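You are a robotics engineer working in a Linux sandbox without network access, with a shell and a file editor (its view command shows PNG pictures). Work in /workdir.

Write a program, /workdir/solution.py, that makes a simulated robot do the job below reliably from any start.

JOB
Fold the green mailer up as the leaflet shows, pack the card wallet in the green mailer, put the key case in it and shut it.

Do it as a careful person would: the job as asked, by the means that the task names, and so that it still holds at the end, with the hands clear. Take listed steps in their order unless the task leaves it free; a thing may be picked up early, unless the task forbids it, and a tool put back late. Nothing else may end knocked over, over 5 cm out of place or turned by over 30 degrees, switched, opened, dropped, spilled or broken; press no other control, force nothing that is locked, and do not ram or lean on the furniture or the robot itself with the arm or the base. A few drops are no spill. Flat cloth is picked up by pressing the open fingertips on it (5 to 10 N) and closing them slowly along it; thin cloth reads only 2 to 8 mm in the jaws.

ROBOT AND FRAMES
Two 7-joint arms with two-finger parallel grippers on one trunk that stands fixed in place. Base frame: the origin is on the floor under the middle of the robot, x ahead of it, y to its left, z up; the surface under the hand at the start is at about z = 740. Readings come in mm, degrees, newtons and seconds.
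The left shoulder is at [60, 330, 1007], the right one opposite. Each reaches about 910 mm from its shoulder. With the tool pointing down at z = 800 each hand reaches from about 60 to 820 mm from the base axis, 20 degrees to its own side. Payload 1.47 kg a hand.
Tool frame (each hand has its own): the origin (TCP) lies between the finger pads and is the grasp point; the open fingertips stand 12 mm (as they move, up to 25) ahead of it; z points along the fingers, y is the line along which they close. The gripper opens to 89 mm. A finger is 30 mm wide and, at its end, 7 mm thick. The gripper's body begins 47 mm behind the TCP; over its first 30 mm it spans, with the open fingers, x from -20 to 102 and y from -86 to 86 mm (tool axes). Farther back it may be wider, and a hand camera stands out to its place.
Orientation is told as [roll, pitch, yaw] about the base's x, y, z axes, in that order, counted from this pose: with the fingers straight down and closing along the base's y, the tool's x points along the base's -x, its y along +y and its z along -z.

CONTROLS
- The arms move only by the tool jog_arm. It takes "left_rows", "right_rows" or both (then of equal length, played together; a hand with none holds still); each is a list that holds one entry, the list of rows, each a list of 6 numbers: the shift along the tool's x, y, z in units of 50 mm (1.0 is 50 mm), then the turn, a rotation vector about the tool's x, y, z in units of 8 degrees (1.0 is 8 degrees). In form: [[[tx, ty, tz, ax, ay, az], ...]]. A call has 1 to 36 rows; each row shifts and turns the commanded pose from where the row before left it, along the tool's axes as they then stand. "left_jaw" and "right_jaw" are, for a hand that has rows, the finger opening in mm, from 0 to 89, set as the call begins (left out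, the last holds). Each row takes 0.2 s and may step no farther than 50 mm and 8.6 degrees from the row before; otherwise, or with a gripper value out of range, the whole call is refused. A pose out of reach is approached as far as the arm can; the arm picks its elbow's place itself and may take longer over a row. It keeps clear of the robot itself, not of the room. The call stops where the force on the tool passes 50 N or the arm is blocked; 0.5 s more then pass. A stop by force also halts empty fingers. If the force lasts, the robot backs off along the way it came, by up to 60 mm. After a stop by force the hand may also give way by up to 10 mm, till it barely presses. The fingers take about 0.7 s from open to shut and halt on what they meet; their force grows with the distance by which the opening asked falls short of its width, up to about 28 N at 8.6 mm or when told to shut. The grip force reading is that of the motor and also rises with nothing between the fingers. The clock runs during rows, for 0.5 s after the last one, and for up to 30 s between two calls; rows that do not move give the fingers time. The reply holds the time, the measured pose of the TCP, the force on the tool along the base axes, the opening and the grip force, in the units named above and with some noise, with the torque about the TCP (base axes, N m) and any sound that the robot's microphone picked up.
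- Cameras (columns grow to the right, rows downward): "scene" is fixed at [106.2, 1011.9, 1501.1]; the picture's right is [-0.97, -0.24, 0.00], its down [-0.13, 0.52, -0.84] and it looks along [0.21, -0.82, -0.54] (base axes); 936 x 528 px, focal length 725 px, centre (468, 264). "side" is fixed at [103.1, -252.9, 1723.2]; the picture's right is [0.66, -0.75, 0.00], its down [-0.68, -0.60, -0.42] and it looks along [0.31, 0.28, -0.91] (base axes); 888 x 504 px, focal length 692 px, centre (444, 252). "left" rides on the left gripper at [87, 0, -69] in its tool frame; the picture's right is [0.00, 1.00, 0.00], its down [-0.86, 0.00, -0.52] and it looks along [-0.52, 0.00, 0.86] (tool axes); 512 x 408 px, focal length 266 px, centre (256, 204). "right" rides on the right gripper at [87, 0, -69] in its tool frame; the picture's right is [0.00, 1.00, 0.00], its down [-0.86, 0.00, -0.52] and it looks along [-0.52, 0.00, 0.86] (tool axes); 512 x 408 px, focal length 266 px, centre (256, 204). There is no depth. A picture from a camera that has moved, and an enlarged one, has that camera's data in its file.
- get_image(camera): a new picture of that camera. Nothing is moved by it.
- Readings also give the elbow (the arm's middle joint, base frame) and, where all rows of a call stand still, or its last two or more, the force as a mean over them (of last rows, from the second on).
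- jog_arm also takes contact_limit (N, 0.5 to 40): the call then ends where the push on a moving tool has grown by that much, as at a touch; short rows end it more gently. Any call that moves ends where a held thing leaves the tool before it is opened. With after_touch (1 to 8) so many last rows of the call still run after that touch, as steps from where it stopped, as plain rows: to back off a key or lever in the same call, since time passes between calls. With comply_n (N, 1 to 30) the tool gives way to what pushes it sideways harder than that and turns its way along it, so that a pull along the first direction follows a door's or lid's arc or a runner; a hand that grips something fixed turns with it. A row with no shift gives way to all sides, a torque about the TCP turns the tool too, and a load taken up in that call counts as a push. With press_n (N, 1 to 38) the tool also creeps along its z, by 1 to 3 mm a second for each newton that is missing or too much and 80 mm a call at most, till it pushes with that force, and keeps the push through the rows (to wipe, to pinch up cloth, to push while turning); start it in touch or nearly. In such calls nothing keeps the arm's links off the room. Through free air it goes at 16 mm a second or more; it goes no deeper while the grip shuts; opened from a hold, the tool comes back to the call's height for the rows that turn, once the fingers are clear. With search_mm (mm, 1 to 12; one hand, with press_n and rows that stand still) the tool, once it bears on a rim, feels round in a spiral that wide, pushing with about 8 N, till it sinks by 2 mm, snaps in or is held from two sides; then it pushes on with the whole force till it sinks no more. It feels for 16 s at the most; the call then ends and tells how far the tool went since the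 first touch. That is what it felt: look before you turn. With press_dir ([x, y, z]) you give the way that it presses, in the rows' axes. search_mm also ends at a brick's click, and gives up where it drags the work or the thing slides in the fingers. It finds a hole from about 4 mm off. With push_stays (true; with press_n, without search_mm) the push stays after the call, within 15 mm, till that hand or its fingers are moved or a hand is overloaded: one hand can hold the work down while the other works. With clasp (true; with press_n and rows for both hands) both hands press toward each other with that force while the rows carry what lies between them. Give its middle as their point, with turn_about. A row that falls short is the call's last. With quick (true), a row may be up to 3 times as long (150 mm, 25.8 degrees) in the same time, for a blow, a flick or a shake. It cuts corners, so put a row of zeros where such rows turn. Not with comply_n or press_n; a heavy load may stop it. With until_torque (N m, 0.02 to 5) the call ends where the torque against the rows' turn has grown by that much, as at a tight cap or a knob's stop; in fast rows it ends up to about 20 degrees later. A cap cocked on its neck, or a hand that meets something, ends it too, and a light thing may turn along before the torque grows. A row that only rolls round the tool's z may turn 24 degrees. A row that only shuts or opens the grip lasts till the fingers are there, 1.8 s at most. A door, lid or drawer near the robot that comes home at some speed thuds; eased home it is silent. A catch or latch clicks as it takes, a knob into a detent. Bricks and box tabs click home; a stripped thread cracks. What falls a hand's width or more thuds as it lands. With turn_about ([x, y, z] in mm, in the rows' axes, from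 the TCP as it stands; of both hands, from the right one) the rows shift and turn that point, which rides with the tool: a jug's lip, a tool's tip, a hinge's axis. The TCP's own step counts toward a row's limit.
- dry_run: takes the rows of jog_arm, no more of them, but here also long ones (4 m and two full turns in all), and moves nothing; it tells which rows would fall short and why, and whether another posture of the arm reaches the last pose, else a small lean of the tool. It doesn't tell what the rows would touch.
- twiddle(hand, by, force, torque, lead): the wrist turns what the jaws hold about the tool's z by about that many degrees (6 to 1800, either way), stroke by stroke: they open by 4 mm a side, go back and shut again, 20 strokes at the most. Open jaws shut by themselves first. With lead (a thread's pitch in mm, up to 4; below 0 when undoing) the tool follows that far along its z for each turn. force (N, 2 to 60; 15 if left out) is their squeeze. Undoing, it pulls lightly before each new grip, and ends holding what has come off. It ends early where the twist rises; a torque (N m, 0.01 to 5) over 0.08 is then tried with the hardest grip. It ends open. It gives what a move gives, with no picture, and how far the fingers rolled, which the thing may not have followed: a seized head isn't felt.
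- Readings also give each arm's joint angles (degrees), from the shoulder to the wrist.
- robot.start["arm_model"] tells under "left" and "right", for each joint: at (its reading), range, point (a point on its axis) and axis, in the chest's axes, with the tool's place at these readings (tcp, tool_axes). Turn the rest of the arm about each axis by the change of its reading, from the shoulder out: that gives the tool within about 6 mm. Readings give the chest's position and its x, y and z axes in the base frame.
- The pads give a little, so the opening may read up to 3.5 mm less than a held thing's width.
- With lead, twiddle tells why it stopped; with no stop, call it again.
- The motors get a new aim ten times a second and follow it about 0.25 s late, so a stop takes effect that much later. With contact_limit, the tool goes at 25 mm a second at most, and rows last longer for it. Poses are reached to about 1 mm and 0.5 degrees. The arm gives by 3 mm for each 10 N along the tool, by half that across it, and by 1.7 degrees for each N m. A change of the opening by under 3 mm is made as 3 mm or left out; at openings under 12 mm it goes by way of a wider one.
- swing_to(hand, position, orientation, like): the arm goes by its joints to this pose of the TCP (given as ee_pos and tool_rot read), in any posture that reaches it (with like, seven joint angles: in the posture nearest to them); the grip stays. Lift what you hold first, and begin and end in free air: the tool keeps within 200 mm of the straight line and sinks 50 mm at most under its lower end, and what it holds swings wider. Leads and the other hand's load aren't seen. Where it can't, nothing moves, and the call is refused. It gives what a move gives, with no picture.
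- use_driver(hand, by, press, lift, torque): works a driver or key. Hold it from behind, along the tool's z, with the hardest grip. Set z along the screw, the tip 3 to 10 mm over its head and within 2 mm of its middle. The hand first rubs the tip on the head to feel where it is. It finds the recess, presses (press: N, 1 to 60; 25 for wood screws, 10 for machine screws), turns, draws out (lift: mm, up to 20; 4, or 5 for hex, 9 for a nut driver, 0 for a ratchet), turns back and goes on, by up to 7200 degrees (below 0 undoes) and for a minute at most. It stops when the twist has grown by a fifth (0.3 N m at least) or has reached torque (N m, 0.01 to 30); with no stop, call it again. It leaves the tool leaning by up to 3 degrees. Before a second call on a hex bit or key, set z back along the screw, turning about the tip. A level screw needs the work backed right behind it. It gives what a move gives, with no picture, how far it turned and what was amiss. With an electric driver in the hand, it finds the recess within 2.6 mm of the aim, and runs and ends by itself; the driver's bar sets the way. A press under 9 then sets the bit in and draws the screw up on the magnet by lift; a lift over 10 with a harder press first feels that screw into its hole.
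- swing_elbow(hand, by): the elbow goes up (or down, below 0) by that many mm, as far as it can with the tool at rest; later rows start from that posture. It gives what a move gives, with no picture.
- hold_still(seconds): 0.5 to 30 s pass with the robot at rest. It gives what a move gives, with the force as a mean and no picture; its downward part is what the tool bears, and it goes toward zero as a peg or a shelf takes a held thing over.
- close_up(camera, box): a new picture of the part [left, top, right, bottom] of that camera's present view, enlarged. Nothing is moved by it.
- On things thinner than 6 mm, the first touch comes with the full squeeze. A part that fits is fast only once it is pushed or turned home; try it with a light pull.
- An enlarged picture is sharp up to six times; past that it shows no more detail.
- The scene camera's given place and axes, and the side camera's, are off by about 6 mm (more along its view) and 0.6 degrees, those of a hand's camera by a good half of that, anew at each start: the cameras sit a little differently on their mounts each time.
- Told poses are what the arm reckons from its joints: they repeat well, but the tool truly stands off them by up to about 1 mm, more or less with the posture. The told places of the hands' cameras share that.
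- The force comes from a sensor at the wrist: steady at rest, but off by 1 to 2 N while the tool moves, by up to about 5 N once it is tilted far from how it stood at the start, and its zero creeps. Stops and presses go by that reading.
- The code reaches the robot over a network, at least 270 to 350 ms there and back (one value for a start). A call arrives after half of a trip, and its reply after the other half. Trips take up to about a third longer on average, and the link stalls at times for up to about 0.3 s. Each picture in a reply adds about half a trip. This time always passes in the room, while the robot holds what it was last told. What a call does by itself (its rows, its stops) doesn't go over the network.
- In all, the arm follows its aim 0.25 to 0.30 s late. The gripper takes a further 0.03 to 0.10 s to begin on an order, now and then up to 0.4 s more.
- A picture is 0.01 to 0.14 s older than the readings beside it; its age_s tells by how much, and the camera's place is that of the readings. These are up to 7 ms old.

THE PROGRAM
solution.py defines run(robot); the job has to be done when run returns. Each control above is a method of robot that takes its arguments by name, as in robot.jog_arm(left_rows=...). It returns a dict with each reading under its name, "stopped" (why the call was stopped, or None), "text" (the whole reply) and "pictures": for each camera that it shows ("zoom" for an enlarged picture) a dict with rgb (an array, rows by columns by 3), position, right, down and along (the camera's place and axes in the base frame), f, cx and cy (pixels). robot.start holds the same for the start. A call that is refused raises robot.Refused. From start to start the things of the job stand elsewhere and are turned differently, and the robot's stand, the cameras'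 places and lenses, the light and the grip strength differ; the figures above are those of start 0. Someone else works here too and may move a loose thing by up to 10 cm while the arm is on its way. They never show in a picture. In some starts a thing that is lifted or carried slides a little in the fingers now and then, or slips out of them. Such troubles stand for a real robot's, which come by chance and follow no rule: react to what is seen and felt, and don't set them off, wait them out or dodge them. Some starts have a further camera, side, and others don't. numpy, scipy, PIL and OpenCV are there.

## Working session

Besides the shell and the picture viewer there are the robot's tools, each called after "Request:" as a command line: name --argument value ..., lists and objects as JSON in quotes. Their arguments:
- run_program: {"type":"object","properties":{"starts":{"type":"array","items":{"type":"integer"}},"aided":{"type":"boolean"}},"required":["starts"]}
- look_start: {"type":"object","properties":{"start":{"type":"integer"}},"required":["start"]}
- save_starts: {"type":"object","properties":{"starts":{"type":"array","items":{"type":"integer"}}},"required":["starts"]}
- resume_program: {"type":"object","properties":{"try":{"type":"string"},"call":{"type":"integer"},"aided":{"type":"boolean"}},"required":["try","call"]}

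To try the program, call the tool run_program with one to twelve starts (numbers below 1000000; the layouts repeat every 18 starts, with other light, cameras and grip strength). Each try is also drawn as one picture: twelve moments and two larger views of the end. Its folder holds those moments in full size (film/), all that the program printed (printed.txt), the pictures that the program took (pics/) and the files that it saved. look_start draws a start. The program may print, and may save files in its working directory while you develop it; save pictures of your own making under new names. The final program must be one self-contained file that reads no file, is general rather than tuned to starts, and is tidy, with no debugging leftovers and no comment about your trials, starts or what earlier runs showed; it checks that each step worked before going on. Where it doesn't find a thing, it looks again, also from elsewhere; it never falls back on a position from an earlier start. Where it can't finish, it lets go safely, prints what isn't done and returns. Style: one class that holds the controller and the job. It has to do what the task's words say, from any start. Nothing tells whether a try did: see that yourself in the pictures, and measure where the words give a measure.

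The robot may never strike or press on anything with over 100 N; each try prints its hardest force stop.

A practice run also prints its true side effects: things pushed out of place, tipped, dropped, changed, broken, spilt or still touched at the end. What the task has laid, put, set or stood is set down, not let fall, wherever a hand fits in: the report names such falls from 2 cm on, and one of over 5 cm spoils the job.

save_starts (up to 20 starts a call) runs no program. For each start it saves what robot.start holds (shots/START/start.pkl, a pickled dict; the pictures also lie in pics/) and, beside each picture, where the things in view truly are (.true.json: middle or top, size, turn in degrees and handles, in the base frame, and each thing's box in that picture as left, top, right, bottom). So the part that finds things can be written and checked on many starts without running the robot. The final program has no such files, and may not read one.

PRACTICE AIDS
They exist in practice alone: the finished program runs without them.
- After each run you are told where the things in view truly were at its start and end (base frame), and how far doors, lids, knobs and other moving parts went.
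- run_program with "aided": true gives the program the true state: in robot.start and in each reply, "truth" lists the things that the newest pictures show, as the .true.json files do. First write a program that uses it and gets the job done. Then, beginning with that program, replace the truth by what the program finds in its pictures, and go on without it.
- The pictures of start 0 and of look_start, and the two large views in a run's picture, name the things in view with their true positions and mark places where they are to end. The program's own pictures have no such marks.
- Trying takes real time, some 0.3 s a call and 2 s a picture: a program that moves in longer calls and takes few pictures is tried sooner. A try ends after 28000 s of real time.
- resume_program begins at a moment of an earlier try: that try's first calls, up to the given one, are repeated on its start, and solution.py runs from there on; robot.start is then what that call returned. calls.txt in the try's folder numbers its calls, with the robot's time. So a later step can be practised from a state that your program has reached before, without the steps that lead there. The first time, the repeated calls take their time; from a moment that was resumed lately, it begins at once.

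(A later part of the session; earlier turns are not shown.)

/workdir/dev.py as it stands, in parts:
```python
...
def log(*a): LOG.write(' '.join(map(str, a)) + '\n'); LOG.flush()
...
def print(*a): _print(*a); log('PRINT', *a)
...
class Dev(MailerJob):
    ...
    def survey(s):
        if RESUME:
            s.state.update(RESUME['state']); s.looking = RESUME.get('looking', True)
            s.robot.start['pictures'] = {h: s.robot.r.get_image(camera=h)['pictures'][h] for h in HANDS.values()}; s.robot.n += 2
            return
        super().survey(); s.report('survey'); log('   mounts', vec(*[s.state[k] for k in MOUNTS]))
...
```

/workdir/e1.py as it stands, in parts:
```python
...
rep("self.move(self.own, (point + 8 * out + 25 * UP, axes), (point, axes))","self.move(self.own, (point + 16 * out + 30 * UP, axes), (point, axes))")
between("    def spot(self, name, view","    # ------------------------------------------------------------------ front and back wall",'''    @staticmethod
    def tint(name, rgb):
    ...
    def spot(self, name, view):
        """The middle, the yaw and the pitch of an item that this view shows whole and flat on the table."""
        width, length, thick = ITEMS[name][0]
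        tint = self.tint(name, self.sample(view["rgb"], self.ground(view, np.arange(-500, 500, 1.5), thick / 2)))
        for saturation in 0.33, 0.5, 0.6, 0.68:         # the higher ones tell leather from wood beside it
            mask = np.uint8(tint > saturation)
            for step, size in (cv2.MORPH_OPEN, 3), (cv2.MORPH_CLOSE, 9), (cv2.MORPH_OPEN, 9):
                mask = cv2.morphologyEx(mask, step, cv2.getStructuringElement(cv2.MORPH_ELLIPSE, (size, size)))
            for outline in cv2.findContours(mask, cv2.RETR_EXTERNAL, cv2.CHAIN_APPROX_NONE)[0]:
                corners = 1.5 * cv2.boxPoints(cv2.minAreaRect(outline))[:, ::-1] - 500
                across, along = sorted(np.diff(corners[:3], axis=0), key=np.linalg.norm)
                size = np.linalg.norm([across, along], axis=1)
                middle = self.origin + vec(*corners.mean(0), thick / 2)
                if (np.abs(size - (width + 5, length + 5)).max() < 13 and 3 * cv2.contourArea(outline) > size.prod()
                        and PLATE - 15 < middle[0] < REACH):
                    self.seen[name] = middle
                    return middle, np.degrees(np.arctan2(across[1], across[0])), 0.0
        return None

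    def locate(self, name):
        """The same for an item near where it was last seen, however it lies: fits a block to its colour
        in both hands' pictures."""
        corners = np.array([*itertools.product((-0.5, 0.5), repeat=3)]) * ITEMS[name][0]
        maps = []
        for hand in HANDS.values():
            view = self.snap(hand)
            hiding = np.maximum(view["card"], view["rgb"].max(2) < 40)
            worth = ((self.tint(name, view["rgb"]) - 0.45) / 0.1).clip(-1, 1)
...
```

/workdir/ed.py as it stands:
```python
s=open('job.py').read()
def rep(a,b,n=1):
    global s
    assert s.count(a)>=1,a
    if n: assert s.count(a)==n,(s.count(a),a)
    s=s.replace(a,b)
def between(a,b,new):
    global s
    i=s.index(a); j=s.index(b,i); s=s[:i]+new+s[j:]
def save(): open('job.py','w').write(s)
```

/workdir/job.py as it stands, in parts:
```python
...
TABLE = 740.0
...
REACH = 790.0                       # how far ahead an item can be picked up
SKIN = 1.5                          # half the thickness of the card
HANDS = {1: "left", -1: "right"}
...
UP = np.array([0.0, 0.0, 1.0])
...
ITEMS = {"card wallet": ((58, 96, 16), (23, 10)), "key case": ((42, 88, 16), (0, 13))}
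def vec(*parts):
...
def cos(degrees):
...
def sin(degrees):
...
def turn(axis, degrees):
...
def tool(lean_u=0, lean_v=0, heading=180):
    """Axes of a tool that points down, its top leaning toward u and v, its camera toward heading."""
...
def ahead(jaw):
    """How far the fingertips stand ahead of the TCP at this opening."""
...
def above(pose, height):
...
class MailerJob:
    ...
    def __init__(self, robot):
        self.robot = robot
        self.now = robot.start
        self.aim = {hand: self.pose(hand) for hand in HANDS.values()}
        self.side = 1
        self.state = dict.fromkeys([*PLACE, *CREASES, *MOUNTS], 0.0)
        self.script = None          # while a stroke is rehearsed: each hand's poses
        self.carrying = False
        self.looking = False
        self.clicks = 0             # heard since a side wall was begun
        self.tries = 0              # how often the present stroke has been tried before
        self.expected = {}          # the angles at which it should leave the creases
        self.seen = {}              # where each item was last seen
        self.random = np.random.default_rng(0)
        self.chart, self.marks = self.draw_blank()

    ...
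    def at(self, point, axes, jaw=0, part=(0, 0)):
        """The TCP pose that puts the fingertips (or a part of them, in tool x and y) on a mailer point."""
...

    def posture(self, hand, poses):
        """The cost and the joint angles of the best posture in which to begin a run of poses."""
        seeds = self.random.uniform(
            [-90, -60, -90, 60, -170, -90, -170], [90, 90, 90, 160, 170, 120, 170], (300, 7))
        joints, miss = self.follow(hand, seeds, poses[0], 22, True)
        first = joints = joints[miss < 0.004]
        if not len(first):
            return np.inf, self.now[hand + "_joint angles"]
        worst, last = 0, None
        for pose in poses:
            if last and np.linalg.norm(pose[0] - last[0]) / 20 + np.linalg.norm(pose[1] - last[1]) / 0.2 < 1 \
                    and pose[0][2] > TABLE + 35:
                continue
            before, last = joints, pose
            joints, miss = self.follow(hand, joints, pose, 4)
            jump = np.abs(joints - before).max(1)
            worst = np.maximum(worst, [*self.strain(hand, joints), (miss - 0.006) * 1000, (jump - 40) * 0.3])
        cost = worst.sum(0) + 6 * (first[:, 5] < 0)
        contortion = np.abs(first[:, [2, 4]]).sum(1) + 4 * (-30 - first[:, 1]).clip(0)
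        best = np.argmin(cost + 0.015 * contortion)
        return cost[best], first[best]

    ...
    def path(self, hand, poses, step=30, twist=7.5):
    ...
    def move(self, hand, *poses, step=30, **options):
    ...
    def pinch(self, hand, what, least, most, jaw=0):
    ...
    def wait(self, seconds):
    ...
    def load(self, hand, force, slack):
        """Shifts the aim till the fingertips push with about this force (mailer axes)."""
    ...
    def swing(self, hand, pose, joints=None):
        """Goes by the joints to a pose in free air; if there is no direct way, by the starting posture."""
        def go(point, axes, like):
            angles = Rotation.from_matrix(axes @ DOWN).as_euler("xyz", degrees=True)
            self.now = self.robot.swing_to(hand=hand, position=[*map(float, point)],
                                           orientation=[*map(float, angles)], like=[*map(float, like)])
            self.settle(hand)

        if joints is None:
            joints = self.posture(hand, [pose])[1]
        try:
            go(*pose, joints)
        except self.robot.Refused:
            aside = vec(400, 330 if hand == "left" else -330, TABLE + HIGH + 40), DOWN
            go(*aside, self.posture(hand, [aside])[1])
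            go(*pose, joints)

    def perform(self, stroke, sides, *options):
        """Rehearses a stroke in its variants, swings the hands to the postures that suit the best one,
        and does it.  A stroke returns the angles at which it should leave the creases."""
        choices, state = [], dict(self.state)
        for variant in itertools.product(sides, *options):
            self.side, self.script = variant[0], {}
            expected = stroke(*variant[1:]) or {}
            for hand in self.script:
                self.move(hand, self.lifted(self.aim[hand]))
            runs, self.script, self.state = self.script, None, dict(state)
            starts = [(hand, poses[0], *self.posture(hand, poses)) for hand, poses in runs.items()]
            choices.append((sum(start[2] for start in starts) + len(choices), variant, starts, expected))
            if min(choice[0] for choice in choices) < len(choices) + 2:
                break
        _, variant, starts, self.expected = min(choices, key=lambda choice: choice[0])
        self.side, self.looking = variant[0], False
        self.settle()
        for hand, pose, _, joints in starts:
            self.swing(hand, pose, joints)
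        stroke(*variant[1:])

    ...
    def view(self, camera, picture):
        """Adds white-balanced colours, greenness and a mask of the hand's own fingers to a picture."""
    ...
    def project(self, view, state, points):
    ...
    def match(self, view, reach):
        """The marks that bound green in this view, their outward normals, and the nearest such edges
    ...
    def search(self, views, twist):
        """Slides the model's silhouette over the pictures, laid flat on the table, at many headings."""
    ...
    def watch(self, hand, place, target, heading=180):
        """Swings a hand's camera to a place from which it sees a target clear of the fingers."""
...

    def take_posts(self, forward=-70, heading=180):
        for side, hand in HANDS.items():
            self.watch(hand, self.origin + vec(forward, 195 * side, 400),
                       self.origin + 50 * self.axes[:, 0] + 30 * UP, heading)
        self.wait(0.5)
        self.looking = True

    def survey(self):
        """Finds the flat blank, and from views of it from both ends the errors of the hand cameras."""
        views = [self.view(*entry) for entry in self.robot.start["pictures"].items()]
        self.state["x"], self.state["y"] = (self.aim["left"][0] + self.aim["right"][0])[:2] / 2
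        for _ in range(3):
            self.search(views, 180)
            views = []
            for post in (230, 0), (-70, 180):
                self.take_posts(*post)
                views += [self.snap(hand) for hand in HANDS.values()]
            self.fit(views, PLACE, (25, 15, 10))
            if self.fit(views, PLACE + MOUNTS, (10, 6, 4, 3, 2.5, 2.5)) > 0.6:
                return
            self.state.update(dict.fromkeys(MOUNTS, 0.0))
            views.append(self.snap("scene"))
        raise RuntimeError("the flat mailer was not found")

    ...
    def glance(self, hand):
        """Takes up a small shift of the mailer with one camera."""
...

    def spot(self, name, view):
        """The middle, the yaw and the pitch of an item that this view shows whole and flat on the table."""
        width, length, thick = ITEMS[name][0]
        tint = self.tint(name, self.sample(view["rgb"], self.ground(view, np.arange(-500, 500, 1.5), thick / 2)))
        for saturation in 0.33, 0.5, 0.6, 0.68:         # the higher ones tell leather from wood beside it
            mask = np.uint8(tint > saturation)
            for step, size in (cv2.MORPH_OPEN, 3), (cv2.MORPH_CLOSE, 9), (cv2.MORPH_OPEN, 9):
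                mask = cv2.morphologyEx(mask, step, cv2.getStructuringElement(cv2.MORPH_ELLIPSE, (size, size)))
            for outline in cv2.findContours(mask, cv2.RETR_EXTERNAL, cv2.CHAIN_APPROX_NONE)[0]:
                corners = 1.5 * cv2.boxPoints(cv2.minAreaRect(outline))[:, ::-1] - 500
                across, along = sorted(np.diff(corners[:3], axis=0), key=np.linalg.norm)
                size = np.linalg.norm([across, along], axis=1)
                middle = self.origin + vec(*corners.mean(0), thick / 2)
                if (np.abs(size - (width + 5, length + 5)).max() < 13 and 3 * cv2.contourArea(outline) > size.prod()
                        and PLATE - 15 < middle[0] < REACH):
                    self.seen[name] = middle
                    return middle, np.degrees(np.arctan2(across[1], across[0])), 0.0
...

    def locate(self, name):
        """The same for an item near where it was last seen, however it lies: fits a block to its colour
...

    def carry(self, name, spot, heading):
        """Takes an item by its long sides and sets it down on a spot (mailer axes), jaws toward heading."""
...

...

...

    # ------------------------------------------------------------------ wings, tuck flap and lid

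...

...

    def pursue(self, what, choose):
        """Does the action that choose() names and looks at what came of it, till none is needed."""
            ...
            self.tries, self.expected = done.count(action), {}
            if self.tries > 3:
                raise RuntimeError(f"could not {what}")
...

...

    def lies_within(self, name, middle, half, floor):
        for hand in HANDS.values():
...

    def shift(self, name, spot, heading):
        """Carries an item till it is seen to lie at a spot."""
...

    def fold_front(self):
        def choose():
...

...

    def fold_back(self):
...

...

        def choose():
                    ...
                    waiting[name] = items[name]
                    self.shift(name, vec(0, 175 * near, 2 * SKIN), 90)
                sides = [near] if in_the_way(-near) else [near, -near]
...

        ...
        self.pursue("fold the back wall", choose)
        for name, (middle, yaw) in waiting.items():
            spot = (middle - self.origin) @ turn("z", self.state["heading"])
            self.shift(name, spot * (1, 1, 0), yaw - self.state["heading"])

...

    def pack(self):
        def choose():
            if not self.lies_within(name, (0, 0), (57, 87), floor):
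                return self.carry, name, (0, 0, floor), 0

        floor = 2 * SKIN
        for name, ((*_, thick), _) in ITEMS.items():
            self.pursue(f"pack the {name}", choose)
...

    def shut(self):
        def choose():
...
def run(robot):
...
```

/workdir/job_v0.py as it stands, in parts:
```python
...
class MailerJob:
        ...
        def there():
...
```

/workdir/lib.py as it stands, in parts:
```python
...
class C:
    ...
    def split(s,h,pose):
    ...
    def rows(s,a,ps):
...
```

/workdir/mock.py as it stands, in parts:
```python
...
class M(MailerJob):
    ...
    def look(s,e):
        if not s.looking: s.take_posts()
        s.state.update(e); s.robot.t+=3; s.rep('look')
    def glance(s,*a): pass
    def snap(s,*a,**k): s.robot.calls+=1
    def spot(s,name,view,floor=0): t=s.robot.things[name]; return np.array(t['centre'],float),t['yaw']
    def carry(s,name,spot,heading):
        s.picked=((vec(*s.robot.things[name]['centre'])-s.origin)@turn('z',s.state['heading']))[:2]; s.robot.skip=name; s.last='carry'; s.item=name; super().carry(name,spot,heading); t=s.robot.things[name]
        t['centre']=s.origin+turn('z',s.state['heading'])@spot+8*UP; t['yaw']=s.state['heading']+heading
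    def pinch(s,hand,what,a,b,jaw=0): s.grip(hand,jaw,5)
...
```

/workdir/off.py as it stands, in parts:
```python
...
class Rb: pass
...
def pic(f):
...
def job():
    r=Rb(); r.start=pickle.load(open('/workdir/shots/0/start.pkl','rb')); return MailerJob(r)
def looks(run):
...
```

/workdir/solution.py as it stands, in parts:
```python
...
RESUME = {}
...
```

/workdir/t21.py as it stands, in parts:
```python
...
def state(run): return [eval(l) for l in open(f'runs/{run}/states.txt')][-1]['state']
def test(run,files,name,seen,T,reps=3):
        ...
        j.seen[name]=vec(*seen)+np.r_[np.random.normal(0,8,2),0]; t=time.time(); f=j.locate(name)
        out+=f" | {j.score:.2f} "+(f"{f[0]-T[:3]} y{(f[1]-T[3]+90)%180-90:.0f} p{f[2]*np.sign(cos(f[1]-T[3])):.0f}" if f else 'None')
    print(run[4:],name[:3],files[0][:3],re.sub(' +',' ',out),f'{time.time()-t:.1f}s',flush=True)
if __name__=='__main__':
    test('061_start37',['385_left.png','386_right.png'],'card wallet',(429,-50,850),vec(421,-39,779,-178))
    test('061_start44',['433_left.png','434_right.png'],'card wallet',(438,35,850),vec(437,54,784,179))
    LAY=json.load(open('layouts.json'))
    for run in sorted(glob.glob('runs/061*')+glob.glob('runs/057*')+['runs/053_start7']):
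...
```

```bash
cd /workdir && cat > t22.py <<'EOF'
"""locate() offline on the looks at which an item lies near the mailer"""
exec(open('off.py').read())
import time
class J(MailerJob):
    def snap(s,h,zoom=False): return s.V[h]
r=Rb(); r.start=pickle.load(open('/workdir/shots/0/start.pkl','rb')); j=J(r)
LAY=json.load(open('layouts.json'))
def cases(run):
    L=LAY[str(int(run.split('start')[1])%18)]; T={n:vec(*L[n]['centre'],L[n]['yaw']) for n in ITEMS}; at={}
    for l in open(f'runs/{run}/log.txt'):
        m=re.search(r'MOVED (card wallet|key case) .* to \[(.*)\] (\S+)',l)
        if m: T[m[1]]=vec(*map(float,m[2].split()),float(m[3]))
        m=re.match(r'== look @(\d+)',l)
        if m: at[int(m[1])]=dict(T)
    last=None
    for e,p,pr in looks(run):
        T=at.get(e['call'])
        if not T: continue
        for n in list(ITEMS)[::-1]:
            if np.linalg.norm(T[n][:2]-e['place'][:2])<190:
                if last is None or np.abs(last-T[n]).max()>3: yield e,pr,n,T[n]
                last=T[n]; break
def shrink(v,whole_f=266):
    k=whole_f/v['f']; v=dict(v); v['rgb']=cv2.resize(v['rgb'],None,fx=k,fy=k,interpolation=cv2.INTER_AREA); v['f']*=k; v['cx']*=k; v['cy']*=k; return v
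def one(run):
    out=[]
    for e,pr,name,T in cases(run):
        j.state=dict(e['state']); j.V={h:j.view(h,shrink(pic(f))) for h,f in zip(HANDS.values(),pr)}; t=f"{run} @{e['call']} {os.path.basename(pr[0])[:3]} {name[:3]} z{T[2]:.0f}"
        for k in range(2):
            j.seen[name]=(T[:3]+np.r_[np.random.normal(0,10,2),40],0,0) if NEW else T[:3]+np.r_[np.random.normal(0,10,2),40]; f=j.locate(name)
            t+=f" | {getattr(j,'score',0):.2f} "+(f"{f[0]-T[:3]} y{(f[1]-T[3]+90)%180-90:.0f} p{f[2]*np.sign(cos(f[1]-T[3])):.0f}" if f else 'None')
        out.append(re.sub(' +',' ',t))
    return out
NEW='self.seen[name][0]' in open('job.py').read()
if __name__=='__main__':
    from multiprocessing import Pool
    runs=[x[5:] for p in sys.argv[1:] for x in sorted(glob.glob(f'runs/{p}*'))]
    for o in Pool(2).imap(one,runs): print('\n'.join(o),flush=True) if o else 0
EOF
python3 t22.py 061 057 053_start7
```

```text
061_start37 @314 363 car z779 | 1.33 [-2.9 -3.2 -0.3] y1 p-43 | 1.32 [-2.8 -2.6 0. ] y0 p-44
061_start39 @319 368 car z752 | 1.37 [1.6 5.2 0.8] y-1 p-0 | 1.36 [-2.5 5.2 -1.2] y-2 p3
061_start39 @342 392 key z767 | 0.73 [-0.8 -3.1 -6.3] y0 p-17 | 0.72 [-0.7 -3. -5.6] y-0 p-16
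061_start40 @322 394 car z754 | 0.08 None | 0.05 None
061_start40 @344 412 key z767 | 0.79 [ 1.8 4.1 -8.2] y-5 p-14 | 0.79 [ 1.3 3.8 -6.4] y-6 p-16
061_start40 @399 475 key z767 | 0.83 [ 2. -2.4 -0.5] y-5 p-20 | 0.83 [ 2.2 -2.8 -1.2] y-5 p-20
061_start41 @362 415 car z751 | 1.43 [ 1. 4.5 -1.8] y0 p0 | 1.42 [ 0.6 4.1 -2.5] y1 p0
061_start41 @399 453 key z767 | 0.73 [ 1.3 -4.5 0.6] y-3 p-24 | 0.73 [ 0.8 -3.9 3.1] y-3 p-22
061_start44 @360 411 car z784 | 1.24 [-1.6 -1.3 -0.6] y-0 p-53 | 1.22 [ 0.4 -0.4 -0.8] y4 p-53
061_start45 @353 427 car z751 | -0.07 None | -0.07 None
061_start45 @374 445 key z767 | 0.70 [ 0.3 -2.7 -7.3] y3 p-16 | 0.69 [ 0.2 -2.6 -6.9] y3 p-16
061_start46 @357 406 car z751 | 1.39 [ 3.4 6. -2.7] y-2 p0 | 1.38 [ 3. 6. -1.8] y-1 p-0
061_start46 @378 428 key z767 | 0.72 [ 1.7 -1.9 -2.2] y-4 p-23 | 0.72 [ 1.7 -1.4 -2.1] y-4 p-21
061_start47 @356 429 car z753 | -0.08 None | -0.04 None
061_start47 @377 447 key z767 | 0.68 [-0.7 -4. 0.1] y-5 p-26 | 0.68 [-0.6 -3.1 2.5] y-6 p-22
061_start53 @70 091 car z751 | 1.73 [-0.3 0.3 -2.6] y0 p0 | 1.74 [ 0.5 -0.3 -2.9] y1 p-0
061_start53 @361 411 car z753 | 1.39 [ 4.7 -3.2 -4.6] y-1 p-0 | 1.44 [ 4.5 5.1 -2.1] y-1 p-2
061_start53 @383 434 key z767 | 0.74 [0.8 3.4 5.3] y3 p-18 | 0.75 [1.5 4.2 1.9] y3 p-22
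057_start20 @362 411 car z751 | 1.43 [1.1 1.8 6.3] y0 p9 | 1.48 [0.9 1.9 7. ] y0 p10
057_start20 @383 433 key z767 | 0.80 [ 1. -5.2 4.1] y-1 p-18 | 0.82 [ 2.1 -8.2 -11.3] y1 p10
057_start24 @393 445 car z753 | 1.42 [ 5. -5.4 -4.8] y1 p0 | 1.42 [ 4.9 -7. -3.3] y1 p-0
057_start24 @414 467 key z767 | 0.75 [ 0.5 -5.1 2.4] y-3 p-23 | 0.76 [ 1.3 -4.7 0.5] y-3 p-24
057_start25 @70 093 car z751 | 2.00 [-2.4 -2.2 -2.6] y-1 p-0 | 1.98 [-2.7 -1.9 -2.8] y-1 p0
057_start25 @409 464 car z752 | 1.42 [ 1. 3.5 -3.6] y1 p-0 | 1.43 [ 1. 2.5 -2.9] y1 p-1
057_start25 @433 489 key z767 | 0.69 [ 1.8 -2.8 -5.7] y2 p-13 | 0.72 [ 1.6 -2.3 -5.5] y2 p-15
057_start30 @312 361 car z751 | 1.36 [-2. 3.6 -1.8] y0 p-1 | 1.39 [-1.6 3.5 -2.5] y0 p0
057_start30 @333 383 key z767 | 0.81 [ 1.4 -7.1 -9.1] y3 p11 | 0.82 [ 1.4 -7.4 -9.4] y2 p9
057_start33 @316 364 car z752 | 1.43 [ 2.6 3.6 -2.3] y2 p1 | 1.43 [ 3. 3.9 -3.7] y1 p0
057_start33 @337 386 key z767 | 0.81 [1.7 1.1 2.4] y1 p-16 | 0.81 [1.7 1. 1. ] y2 p-18
057_start36 @311 359 car z753 | 1.37 [ 4. 3.3 -2.7] y-1 p1 | 1.36 [ 4. 3.1 -3.6] y-1 p-1
057_start36 @333 382 key z767 | 0.73 [ 1. -2.7 1.9] y-3 p-20 | 0.70 [ 1. -3.6 -0.5] y-2 p-24
053_start7 @69 090 car z751 | 1.95 [-1.5 0.2 -3. ] y1 p0 | 1.91 [-1.3 0. -2.7] y1 p0
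```

```bash
cd /workdir && cat > t23.py <<'EOF'
exec(open('off.py').read())
j=job(); rows=[]
for run,n in [('061_start40',394),('061_start45',427),('061_start47',429),('061_start39',392),('061_start47',447),('061_start41',453)]:
    row=[]
    for k,h in enumerate(HANDS.values()):
        v=j.view(h,pic(f'runs/{run}/pics/{n+k}_zoom.png')); rgb=v['rgb']; hsv=cv2.cvtColor(rgb,cv2.COLOR_RGB2HSV)
        row.append(cv2.resize(np.uint8(rgb.clip(0,255)),(400,320)))
        warm=((hsv[...,0]<40)|(hsv[...,0]>335))&(hsv[...,1]>0.25); H,W=warm.shape; warm[:H//4]=0; warm[-H//5:]=0; warm[:,:W//4]=0; warm[:,-W//4:]=0
        hh=(hsv[...,0][warm]+180)%360-180
        print(run,n,h,warm.sum(),'hue',np.percentile(hh,[5,25,50,75,95]) if warm.sum() else '', 'sat',np.percentile(hsv[...,1][warm],[5,50,95])*100 if warm.sum() else '','val',np.percentile(hsv[...,2][warm],[5,50,95]) if warm.sum() else '')
    rows.append(np.hstack(row))
Image.fromarray(np.vstack([np.hstack(rows[i:i+2]) for i in (0,2,4)])).save('/tmp/a.png')
EOF
python3 t23.py
```

```text
061_start40 394 left 4218 hue [ 0.2  0.9  4.8 21.4 29.6] sat [37.9 58.9 74.7] val [ 36.6 121.8 144.1]
061_start40 394 right 5012 hue [-1.5 -0.6  5.6 19.8 27.3] sat [31.3 56.9 73.9] val [ 74.1 122.1 149.9]
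061_start45 427 left 4732 hue [-0.2  0.5  2.4 18.9 29.5] sat [34.2 57.8 73.8] val [ 57.9 122.3 144.4]
061_start45 427 right 4073 hue [-1.4 -0.7  1.8 12.3 27. ] sat [30.6 53.1 71. ] val [ 55.5 108.4 142.8]
061_start47 429 left 3952 hue [-1.  -0.5  2.7 19.9 28.1] sat [33.9 54.2 66.5] val [ 80.7 174.5 202.4]
061_start47 429 right 4831 hue [-2.4 -1.2  2.6 17.6 27.4] sat [33.5 54.9 76.1] val [ 54.3 106.1 132.4]
061_start39 392 left 3952 hue [-0.7 -0.1  1.3 17.4 28.5] sat [33.8 57.2 73. ] val [ 61.5 134.3 166.2]
061_start39 392 right 4038 hue [-2.3 -1.3  1.2 10.3 25.6] sat [31.  55.1 69.7] val [ 69.1 134.4 171.1]
061_start47 447 left 9888 hue [-0.8 -0.1  8.6 22.4 34.5] sat [31.  54.7 70.1] val [ 78.2 164.4 200.1]
061_start47 447 right 10134 hue [-2.2 -0.8  8.8 23.2 34.2] sat [31.7 54.3 76.1] val [ 54.9 114.2 149.1]
061_start41 453 left 4561 hue [ 0.4  1.1  4.1 15.  29.8] sat [35.6 58.6 78.6] val [ 37.1 112.  132.1]
061_start41 453 right 3981 hue [-1.7 -0.7  1.2 20.7 35.5] sat [26.2 53.  79.2] val [ 26.6 106.7 124.5]
```

View /tmp/a.png

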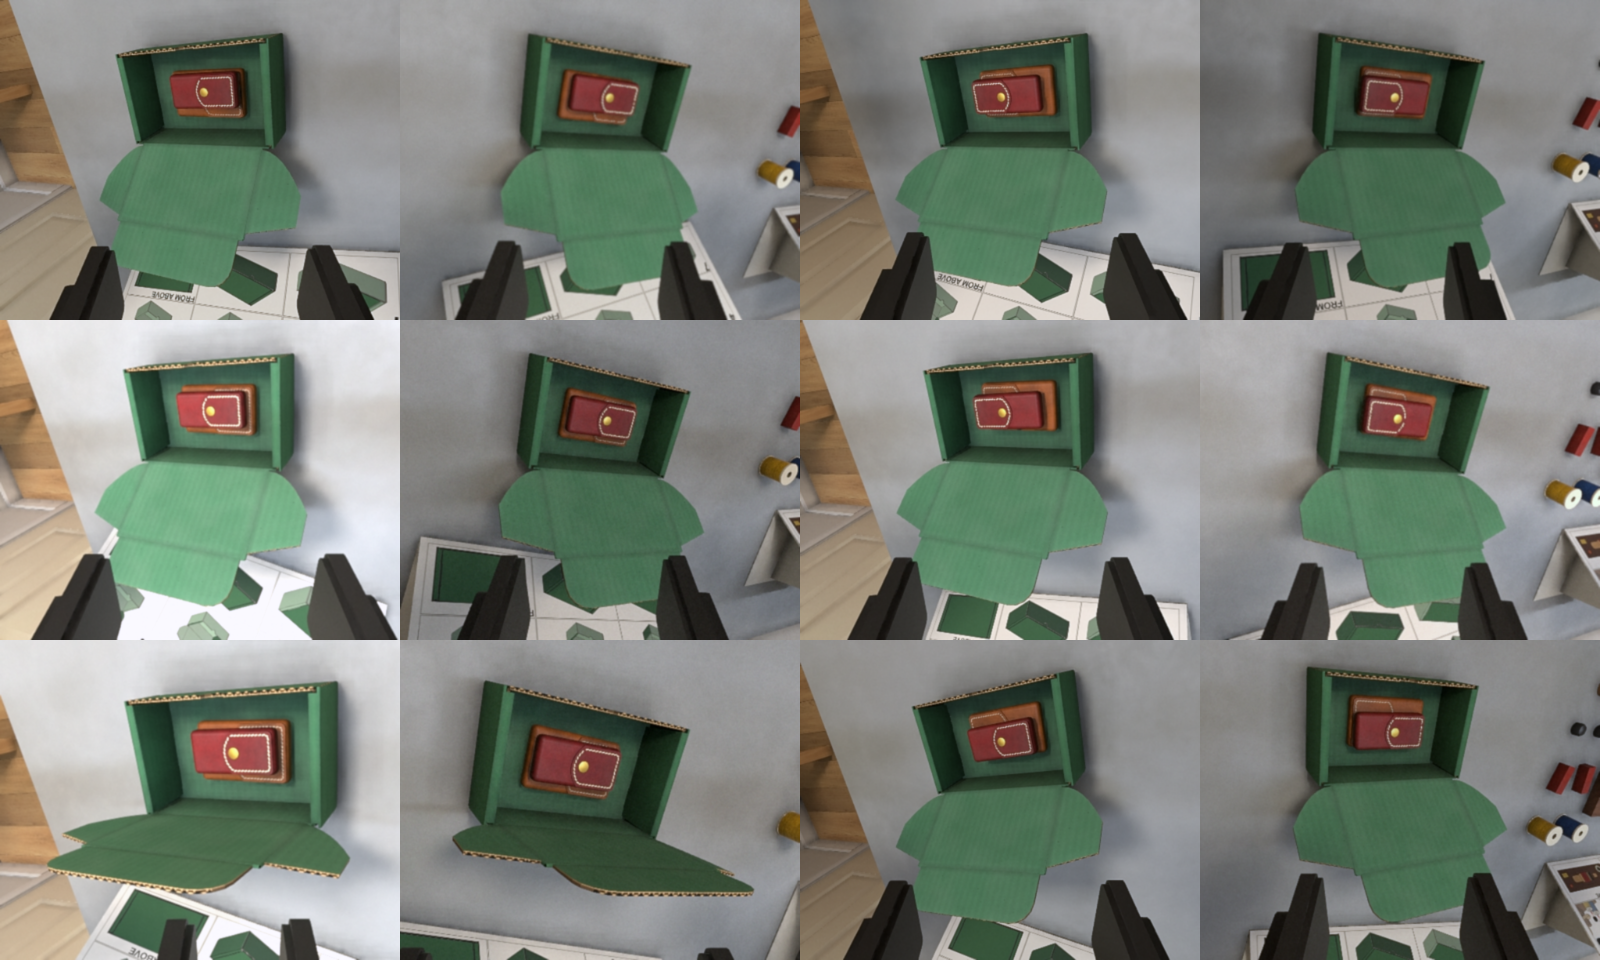

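```bash
cd /workdir && cat > /tmp/e.py <<'EOF'
exec(open('ed.py').read())
rep('''        self.carrying = False
        self.looking = False
''','''        self.carrying = False
        self.laid = False           # whether the item last carried was set down, and did not slip out
        self.looking = False
''')
rep("self.seen = {}              # where each item was last seen","self.seen = {}              # each item's middle, yaw and pitch as last known")
rep('''                    self.seen[name] = middle
                    return middle, np.degrees''','''                    return middle, np.degrees''')
between('    def locate(self','    # ------------------------------------------------------------------ front and back wall','''    def locate(self, name, near):
        """The same for an item near a point, however it lies: fits a block to its colour in both
        hands' pictures."""
        corners = np.array([*itertools.product((-0.5, 0.5), repeat=3)]) * ITEMS[name][0]
        maps = []
        for hand in HANDS.values():
            view = self.snap(hand)
            tint = cv2.morphologyEx(self.tint(name, view["rgb"]), cv2.MORPH_CLOSE, np.ones((7, 7)))
            hiding = np.maximum(view["card"], view["rgb"].max(2) < 40)
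            worth = np.maximum(((tint - 0.4) / 0.1).clip(-1, 1), 0.9 * hiding - 1)
            maps.append((view, np.float32(worth * view["free"])))

        def block(x, y, floor, yaw, pitch):
            points = corners @ turn("xz", (pitch, yaw)).T
            return points + (x, y, TABLE + abs(floor) - points[:, 2].min())

        def cover(guess):
            points, total = block(*guess), -3 * abs(guess[2]) - 6 * abs(guess[4])
            for view, worth in maps:
                hull = cv2.convexHull(np.int32(8 * self.project(view, self.state, points)[0] - 4))
                mask = cv2.fillConvexPoly(np.zeros(worth.shape, np.uint8), hull, 1, cv2.LINE_8, 3)
                scale = np.linalg.norm(near - view["position"]) / view["f"]
                total += cv2.mean(worth, mask)[0] * cv2.countNonZero(mask) * scale ** 2
            return total

        guesses = self.random.normal([*near[:2], 0, 0, 0], [30, 30, 10, 60, 35], (400, 5))
        for spread in np.geomspace(1, 0.04, 14):
            best = np.array(sorted(guesses, key=cover)[-12:])
            guesses = np.r_[best, best.repeat(9, 0) + self.random.normal(0, spread * vec(8, 8, 6, 14, 16), (108, 5))]
        self.score = cover(best[-1]) / np.prod(ITEMS[name][0][:2])
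        if cover(best[-1]) < 0.6 * np.prod(ITEMS[name][0][:2]):
            return None
        return block(*best[-1]).mean(0), *best[-1, 3:]

    def sightings(self, name):
        """Looks for an item where it last was, then from where the hands are, and then all round."""
        targets = [self.origin + vec(forward, 260 * side, 0) for forward in (130, -40) for side in HANDS]
        if name in self.seen:
            targets.insert(0, vec(*self.seen[name][0][:2], TABLE))
            if np.linalg.norm(targets[0] - self.origin) < NEAR:
                yield self.locate(name, targets[0])
        for hand in HANDS.values():
            yield self.spot(name, self.snap(hand))
        for target in targets:
            side = 1 if target[1] > self.state["y"] else -1
            self.watch(HANDS[side], vec(max(target[0] - 100, 280), target[1] + 70 * side, TABLE + 440), target)
            self.looking = False
            yield self.spot(name, self.snap(HANDS[side]))
        yield self.spot(name, self.snap("scene"))
        self.take_posts()
        for v in 0, 100, -100:
            yield self.locate(name, self.origin + v * self.axes[:, 1])

    def find(self, name):
        for self.seen[name] in filter(None, self.sightings(name)):
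            return self.seen[name]
        raise RuntimeError(f"the {name} was not found")

''')
rep('''SKIN = 1.5 ''','''NEAR = 170.0                        # within this of its middle the mailer may hide or prop up an item
SKIN = 1.5 ''')
between('    def carry(self','    # ------------------------------------------------------------------ wings, tuck','''    def put_down(self, hand, name):
        """Lowers an item till it touches, unless it has slipped out, and opens the fingers."""
        (point, axes), width = self.aim[hand], ITEMS[name][0][0]
        self.carrying = False
        if self.script is None:
            self.seen[name] = point, 0, 0
            if self.now[hand + "_width"] > width - 9:
                self.move(hand, (vec(*point[:2], TABLE + ahead(width) + 4), axes), step=2, contact_limit=3)
            self.move(hand, above(self.aim[hand], 1), jaw=max(width, self.now[hand + "_width"]) + 6, still=3)

    def carry(self, name, spot, heading):
        """Takes an item by its long sides and lays it level on a spot (mailer axes), jaws toward heading."""
        width, _, thick = ITEMS[name][0]
        middle, yaw, pitch = self.seen[name]
        u, v, z = (middle - self.origin) @ turn("z", self.state["heading"])
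        side, near, inside = 1 if v > 0 else -1, np.hypot(u, v) < NEAR, abs(u) < 54 and abs(v) < 84 and z < 58
        spot = vec(*spot) * (1, side, 1)

        def stroke(flip, swap):
            hand, lean = self.own, pitch * flip / 90
            tilt = np.clip(lean / 2, -25, 25)           # hand and wrist share the lean of a propped item
            axes = tool(0, 0, yaw + flip) @ turn("y", tilt)
            grasp = middle - (ahead(width) - 1) * axes[:, 2], axes
            if inside:
                swap = np.copysign(90, axes[:, 0] @ self.axes[:, 1])
            level = tool(0, 0, side * heading + swap) @ turn("y", np.clip(tilt - lean, -25, 25))
            self.glance(self.other)
            self.move(hand, above(grasp, 190), above(grasp, 70), step=40, jaw=width + (10 if near else 20), still=2)
            if self.script is None and not near:
                seen = self.spot(name, self.snap(hand))
                if not seen or np.linalg.norm(seen[0] - middle) > 45:
                    raise RuntimeError(f"the {name} has moved")
                grasp = grasp[0] + seen[0] - middle, turn("z", (seen[1] - yaw + 90) % 180 - 90) @ axes
            self.move(hand, above(grasp, 40), grasp, step=8, contact_limit=8)
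            way = [self.at((*spot[:2], spot[2] + thick / 2 + 18), level, width)]
            if inside:
                way.insert(0, above(grasp, 15 + spot[2]))
            else:
                aside = self.origin + self.axes @ vec(u, max(abs(v), 215), 86 + ahead(width)), grasp[1]
                way[:0] = above(grasp, max(20, 86 - z)), aside, *[
                    self.at((spot[0], out, 86), level, width) for out in (215, spot[1])]
            try:
                self.pinch(hand, f"the {name}", width - 9, width + 3, width - 14)
                self.carrying = True
                self.move(hand, *way, step=20, still=2)
            finally:
                self.put_down(hand, name)
            self.laid = self.script is None
            self.move(hand, above(self.aim[hand], 80), step=15)
            return {"lid": self.state["lid"]}

        def clears_lid(flip):
            u, v, _ = (middle + 90 * vec(cos(yaw + flip), sin(yaw + flip), 0) - self.origin) @ self.axes
            return self.tries % 3 == 2 or not (25 < u < 190 and abs(v) < 165)

        self.laid = False
        if not self.looking:
            self.take_posts()
        flips = sorted((90, -90), key=lambda flip: cos(yaw + flip))
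        self.perform(stroke, [side], [*filter(clears_lid, flips)] or flips, (90, -90))

''')
rep('''    def pursue(self, what, choose):''','''    def pursue(self, what, choose, repeats=3):''')
rep("if self.tries > 3:","if self.tries > repeats:")
between('    def lies_within(self','    def fold_front(self','''    def bring(self, name, spot, heading):
        """Carries an item till it has been set down on a spot (mailer axes) and is seen to lie there."""
        def choose():
            u, v, z = (self.find(name)[0] - self.origin) @ turn("z", self.state["heading"]) - spot
            if not (self.laid and abs(u) < 22 and abs(v) < 35 and z < 20):
                return self.carry, name, tuple(spot), heading

        self.laid = False
        self.pursue(f"lay the {name} in its place", choose, 9)

''')
rep("self.shift(name, vec(0, 175 * near, 2 * SKIN), 90)","self.bring(name, vec(0, 175 * near, 2 * SKIN), 90)")
rep("for name, (middle, yaw) in waiting.items():","for name, (middle, yaw, _) in waiting.items():")
rep("self.shift(name, spot * (1, 1, 0), yaw","self.bring(name, spot * (1, 1, 0), yaw")
between('    def pack(self','    def shut(self','''    def pack(self):
        floor = 2 * SKIN
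        for name, ((*_, thick), _) in ITEMS.items():
            self.bring(name, vec(0, 0, floor), 0)
            floor += thick

''')
save()
EOF
python3 /tmp/e.py
sed -i 's/j.seen\[name\]=(T\[:3\].*f=j.locate(name)/f=j.locate(name,vec(*(T[:2]+np.random.normal(0,10,2)),TABLE))/' t22.py; sed -i "s/^NEW=.*//" t22.py; python3 t22.py 061 057 053_start7
```

```text
061_start37 @314 363 car z779 | 1.94 [-2.8 -2.9 -0.2] y1 p-43 | 1.92 [-2.4 -1.8 0.1] y0 p-44
061_start39 @319 368 car z752 | 1.93 [1.4 4.1 1.5] y-2 p2 | 1.93 [1.2 4.1 3.1] y-0 p0
061_start39 @342 392 key z767 | 1.76 [-1.2 -3.6 -4.7] y-1 p-14 | 1.76 [-0.8 -3.9 -5.7] y-0 p-14
061_start40 @322 394 car z754 | 0.10 None | 0.10 None
061_start40 @344 412 key z767 | 1.87 [ 1.7 3.7 -7.5] y-5 p-15 | 1.86 [ 2.4 3.3 -6.9] y-4 p-14
061_start40 @399 475 key z767 | 1.88 [ 3.8 3. -6.1] y-3 p-14 | 1.87 [ 3.7 2.8 -6. ] y-3 p-14
061_start41 @362 415 car z751 | 2.00 [ 0.4 3.7 -0.3] y0 p1 | 1.99 [ 1. 3.5 -0.9] y-0 p2
061_start41 @399 453 key z767 | 1.76 [ 0.3 -3.6 5.8] y-2 p-16 | 1.76 [ 0.2 -3.2 6.4] y-2 p-15
061_start44 @360 411 car z784 | 1.80 [ 0.2 -1.2 -0.9] y6 p-53 | 1.80 [ 0. -1.4 -1.1] y6 p-52
061_start45 @353 427 car z751 | -0.13 None | -0.13 None
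061_start45 @374 445 key z767 | 1.76 [ 1.5 -2.4 -6.7] y2 p-15 | 1.75 [ 1.5 -2.5 -5.8] y2 p-14
061_start46 @357 406 car z751 | 1.94 [ 2.9 5. -0.9] y-1 p1 | 1.93 [ 3.2 5. -1.1] y-2 p1
061_start46 @378 428 key z767 | 1.65 [ 1.3 -0.8 1.1] y-3 p-16 | 1.67 [ 0.3 -0.4 1.8] y-4 p-16
061_start47 @356 429 car z753 | -0.07 None | -0.04 None
061_start47 @377 447 key z767 | 1.88 [ 0.7 -5.4 -8.2] y-1 p10 | 1.91 [-1.2 -1.8 5.2] y-4 p-16
061_start53 @70 091 car z751 | 2.64 [ 0.2 0.4 -2.8] y0 p0 | 2.64 [-0.1 0.6 -2.8] y-1 p-0
061_start53 @361 411 car z753 | 1.97 [ 4.4 4.7 -1.8] y-1 p-0 | 1.97 [ 4.5 5.1 -2.7] y-1 p-2
061_start53 @383 434 key z767 | 1.73 [1. 3. 5.] y3 p-18 | 1.74 [1.1 3.2 4.8] y2 p-17
057_start20 @362 411 car z751 | 2.01 [1.7 2.8 1.6] y-1 p-0 | 2.01 [ 2.1 2.6 -0.6] y-1 p-2
057_start20 @383 433 key z767 | 1.83 [ 1.2 -6.6 -8. ] y1 p10 | 1.83 [ 0. -4. 6.] y-1 p-16
057_start24 @393 445 car z753 | 1.98 [ 4.9 -2.1 -4.2] y1 p0 | 1.98 [ 4.8 -3. -4. ] y1 p-0
057_start24 @414 467 key z767 | 1.86 [ 0.1 -3.8 5.5] y-2 p-18 | 1.85 [-0. -3.8 5.9] y-2 p-17
057_start25 @70 093 car z751 | 2.80 [-3.4 -1.1 -2.7] y-1 p-0 | 2.81 [-3.1 -1.1 -2.6] y-0 p-0
057_start25 @409 464 car z752 | 2.00 [ 0.9 1.4 -2.3] y1 p-2 | 2.00 [ 1.2 0. -3.7] y1 p-0
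057_start25 @433 489 key z767 | 1.66 [ 1.6 -2.8 -5.3] y1 p-13 | 1.66 [ 1.7 -2.6 -6. ] y2 p-14
057_start30 @312 361 car z751 | 1.92 [-1.8 3.4 -1.5] y0 p-0 | 1.92 [ 2.1 2.7 -0.2] y0 p-0
057_start30 @333 383 key z767 | 1.93 [ 0.6 -6.4 -7.5] y2 p10 | 1.90 [ 1.1 -6.9 -8. ] y3 p10
057_start33 @316 364 car z752 | 2.03 [ 2.6 2.4 -1. ] y1 p0 | 1.99 [ 2.9 1.1 -2.5] y1 p-0
057_start33 @337 386 key z767 | 1.88 [1.6 0.2 4. ] y1 p-15 | 1.87 [1.8 0.3 2.9] y1 p-15
057_start36 @311 359 car z753 | 1.93 [ 3.9 3.3 -2.9] y-1 p-1 | 1.93 [ 4.3 3.4 -3.5] y-0 p-1
057_start36 @333 382 key z767 | 1.63 [ 0.7 -2.1 2.9] y-2 p-15 | 1.60 [ 0.8 -2.5 2.9] y-2 p-16
053_start7 @69 090 car z751 | 2.81 [-2.3 0.4 -3. ] y-0 p-0 | 2.81 [-2. -0.3 -2. ] y0 p-1
```

```bash
cd /workdir && sed -i 's/repeat=3)\]) \* ITEMS\[name\]\[0\]$/repeat=3)]) * (ITEMS[name][0] - vec(3, 4, 2))/' job.py && grep -n "repeat=3" job.py && python3 t22.py 061 053_start7 | cut -c1-100
```

```text
719:        corners = np.array([*itertools.product((-0.5, 0.5), repeat=3)]) * (ITEMS[name][0] - vec(3, 4, 2))
061_start37 @314 363 car z779 | 1.97 [-1.1 -1.1 -0.3] y1 p-42 | 1.99 [-1.5 -1.4 -0.5] y1 p-43
061_start39 @319 368 car z752 | 2.04 [-0.7 1.7 0.6] y-1 p5 | 2.03 [-0.4 1.5 0.2] y-1 p5
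061_start39 @342 392 key z767 | 1.87 [-1.2 -1.3 -2.8] y1 p-11 | 1.88 [-1.4 -1.6 -1.4] y1 p-8
061_start40 @322 394 car z754 | 0.12 None | 0.12 None
061_start40 @344 412 key z767 | 1.97 [ 0.4 1.6 -3.3] y-3 p-9 | 1.99 [ 0.3 1.4 -3.6] y-3 p-10
061_start40 @399 475 key z767 | 2.00 [ 2.2 0.8 -3.2] y-3 p-10 | 1.98 [ 2.6 1.1 -5.1] y-4 p-11
061_start41 @362 415 car z751 | 2.02 [-0.6 -0.3 -2.4] y0 p1 | 2.04 [-0.5 -0.4 -2.3] y0 p0
061_start41 @399 453 key z767 | 1.87 [-0.6 -1.2 -3.7] y1 p-0 | 1.86 [-0.3 -2. -4.1] y1 p0
061_start44 @360 411 car z784 | 1.84 [-0.4 -0.5 -0.1] y1 p-52 | 1.83 [-0.5 0.3 -0.7] y1 p-50
061_start45 @353 427 car z751 | -0.09 None | 0.04 None
061_start45 @374 445 key z767 | 1.92 [-0.2 -0.8 -3.7] y2 p-10 | 1.91 [-0.4 -1. -3.6] y1 p-8
061_start46 @357 406 car z751 | 2.02 [ 1.5 1.6 -2.9] y-1 p-0 | 2.01 [ 1.3 1.7 -2. ] y-1 p1
061_start46 @378 428 key z767 | 1.83 [ 1.5 2.2 -6.4] y-1 p-9 | 1.81 [ 1. 0. -0.6] y-1 p-11
061_start47 @356 429 car z753 | -0.05 None | -0.05 None
061_start47 @377 447 key z767 | 2.00 [-1.7 -1.4 2.1] y-3 p-12 | 2.02 [-0.7 -1.3 3. ] y-3 p-12
061_start53 @70 091 car z751 | 2.73 [ 1.1 1.9 -3. ] y-0 p1 | 2.76 [ 1.1 1.7 -3.7] y-0 p0
061_start53 @361 411 car z753 | 2.05 [ 2.9 2.1 -3.6] y-1 p-1 | 2.05 [ 2.9 2.6 -3.4] y-1 p-3
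061_start53 @383 434 key z767 | 1.83 [-0.5 2.2 2. ] y2 p-9 | 1.84 [-0.2 2.2 1.1] y2 p-9
053_start7 @69 090 car z751 | 2.84 [-3.3 0.3 0. ] y0 p-2 | 2.76 [-3. 0.9 1.3] y-0 p-2
```

```bash
cd /workdir && cat > /tmp/e.py <<'EOF'
exec(open('ed.py').read())
rep("        self.looking = False\n        self.clicks = 0 ","        self.post = None            # where the hands stand to watch the mailer, if they do\n        self.clicks = 0 ")
rep('''        if joints is None:
            joints = self.posture(hand, [pose])[1]
''','''        self.post = None
        if joints is None:
            joints = self.posture(hand, [pose])[1]
''')
rep("self.side, self.looking = variant[0], False","self.side = variant[0]")
between("    def take_posts(","    def survey(",'''    def take_posts(self, forward=-70, heading=180):
        if self.post != (forward, heading):
            for side, hand in HANDS.items():
                self.watch(hand, self.origin + vec(forward, 195 * side, 400),
                           self.origin + 50 * self.axes[:, 0] + 30 * UP, heading)
            self.wait(0.5)
            self.post = forward, heading

''')
rep('''        if not self.looking:
            self.take_posts()
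''','''        self.take_posts()
''',2)
rep("            self.looking = False\n","")
rep('''        self.take_posts()
        for v in 0, 100, -100:''','''        for v in 0, 100, -100:''')
rep('''        corners = np.array([*itertools.product((-0.5, 0.5), repeat=3)]) * (ITEMS[name][0] - vec(3, 4, 2))
        maps = []
''','''        size = ITEMS[name][0] - vec(3, 4, 2)            # its edges are rounded
        corners, maps = np.array([*itertools.product((-0.5, 0.5), repeat=3)]) * size, []
        self.take_posts()
''')
rep('''        self.score = cover(best[-1]) / np.prod(ITEMS[name][0][:2])
        if cover(best[-1]) < 0.6 * np.prod(ITEMS[name][0][:2]):
            return None
        return block(*best[-1]).mean(0), *best[-1, 3:]
''','''        if cover(best[-1]) < 0.8 * size[0] * size[1]:
            return None
        yaw, pitch = best[-1, 3:]
        pitch = (pitch + 90) % 180 - 90
        return block(*best[-1]).mean(0), yaw, pitch * (abs(pitch) > 15)
''')
rep("# hand and wrist share the lean of a propped item","# half of a propped item's lean now, half at the spot")
save()
s=open('dev.py').read()
rep('''s.looking = RESUME.get('looking', True)''','''s.post = (-70, 180) if RESUME.get('looking', True) else None''')
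between("    def spot(s","    def posture(s",'''    def err(s, name, f):
        T = s.robot.tr.get(name)
        return f and f"{f[0]} y{f[1]:.0f} p{f[2]:.0f}" + (f" err{f[0] - T['centre']} {(f[1] - T['yaw'] + 90) % 180 - 90:.0f}" if T else '')
    def spot(s, name, view):
        f = super().spot(name, view); log('   spot', name, view['camera'], s.err(name, f)); return f
    def locate(s, name, near):
        f = super().locate(name, near); log('   spot/locate', name, near, s.err(name, f)); return f
''')
open('dev.py','w').write(s)
s=open('mock.py').read()
rep("        if not s.looking: s.take_posts()\n","        s.take_posts()\n")
rep("    def spot(s,name,view,floor=0): t=s.robot.things[name]; return np.array(t['centre'],float),t['yaw']","    def spot(s,name,view): t=s.robot.things[name]; return np.array(t['centre'],float),t['yaw'],t.get('pitch',0)\n    locate=spot")
rep("t['yaw']=s.state['heading']+heading","t['yaw']=s.state['heading']+heading; t['pitch']=0")
open('mock.py','w').write(s)
EOF
python3 /tmp/e.py; grep -n looking job.py mock.py t19.py; cat t19.py; time python3 mock.py 1 17 8 13
```

```text
"""line-up and packing only"""
exec(open('mock.py').read().split("def one(")[0])
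class Q(M):
    def perform(s,stroke,*a):
        if stroke.__name__=='slide': s.state.update(zip(PLACE,a[1][0])); s.out.append('->'+str(vec(*a[1][0]))); s.last='x'; s.expected={}; return
        super().perform(stroke,*a)
def one(a):
    k,du,dv=a
    r=Rob(k); j=Q(r,k); j.survey(); o=j.origin+j.axes@vec(du,dv,0); j.state.update(x=o[0],y=o[1],front=88,back=85,lid=-30); j.line_up()
    for side in (-1, 1) if j.state["heading"] > 0 else (1, -1):
        j.state.update({(n,side):90 for n in('outer','top','inner','front ear','back ear')}); j.line_up()
    j.pack()
    return f"{k} | "+' | '.join(j.out)
if __name__=='__main__':
    from multiprocessing import Pool
    for o in Pool(2).imap(one,[(int(a),-8,0) for a in sys.argv[1:] or range(18)]): print(re.sub(r' +',' ',o).replace('array','').replace('. ',' ').replace('.]',']').replace('[ ','[').replace('card wallet:3',''),flush=True)
1 t1050 calls375 cpu20 | slide+1: ->[442. -88.  -3.] | stroke+1: card3(('wing', 1), array([132., 200.,  60.])) at[132. 200.] | stroke-1: at[  -6. -265.]
17 t1114 calls404 cpu20 | stroke+1: at[250. 145.] | stroke+1: at[  0. 175.] | slide+1: ->[458.  34.   5.] | stroke+1: at[152. 224.] | stroke-1: at[  62. -287.]
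done: the mailer is folded, packed and shut
done: the mailer is folded, packed and shut
8 t1041 calls374 cpu21 | slide+1: ->[448.  -3.   0.] | stroke+1: at[141. 240.] | stroke-1: at[-109. -267.]
13 t1015 calls364 cpu20 | stroke+1: at[207. 256.] | stroke-1: at[ 135. -227.]
real	0m41.311s
user	1m21.029s
sys	0m0.428s
```

```bash
cd /workdir && python3 -c "import ast;ast.parse(open('job.py').read())" && python3 mk.py --resume 061_start37 314 --main "j.survey(); j.seen['card wallet']=(vec(429,-50,850),0,0); j.pack()" && tail -c 300 solution.py && grep -n "^RESUME" solution.py | cut -c1-200
```

```text
it
        super().perform(stroke, *a)

def run(robot):
    p = Proxy(robot); j = p.job = Dev(p); t = time.time()
    try: MAIN(j)
    except SystemExit: pass
    except Exception: log(traceback.format_exc())
    log('real', round(time.time() - t), 'from', time.strftime('%H:%M:%S', time.gmtime(t)))
1318:RESUME = {'call': 314, 'what': 'look', 'state': {'x': 433.55, 'y': -87.17, 'heading': 4.14, 'front': 89.5, 'back': 89.5, 'lid': -37.1, 'tuck': 0.0, ('front ear', 1): 91.14, ('back ear', 1): 86.36
```

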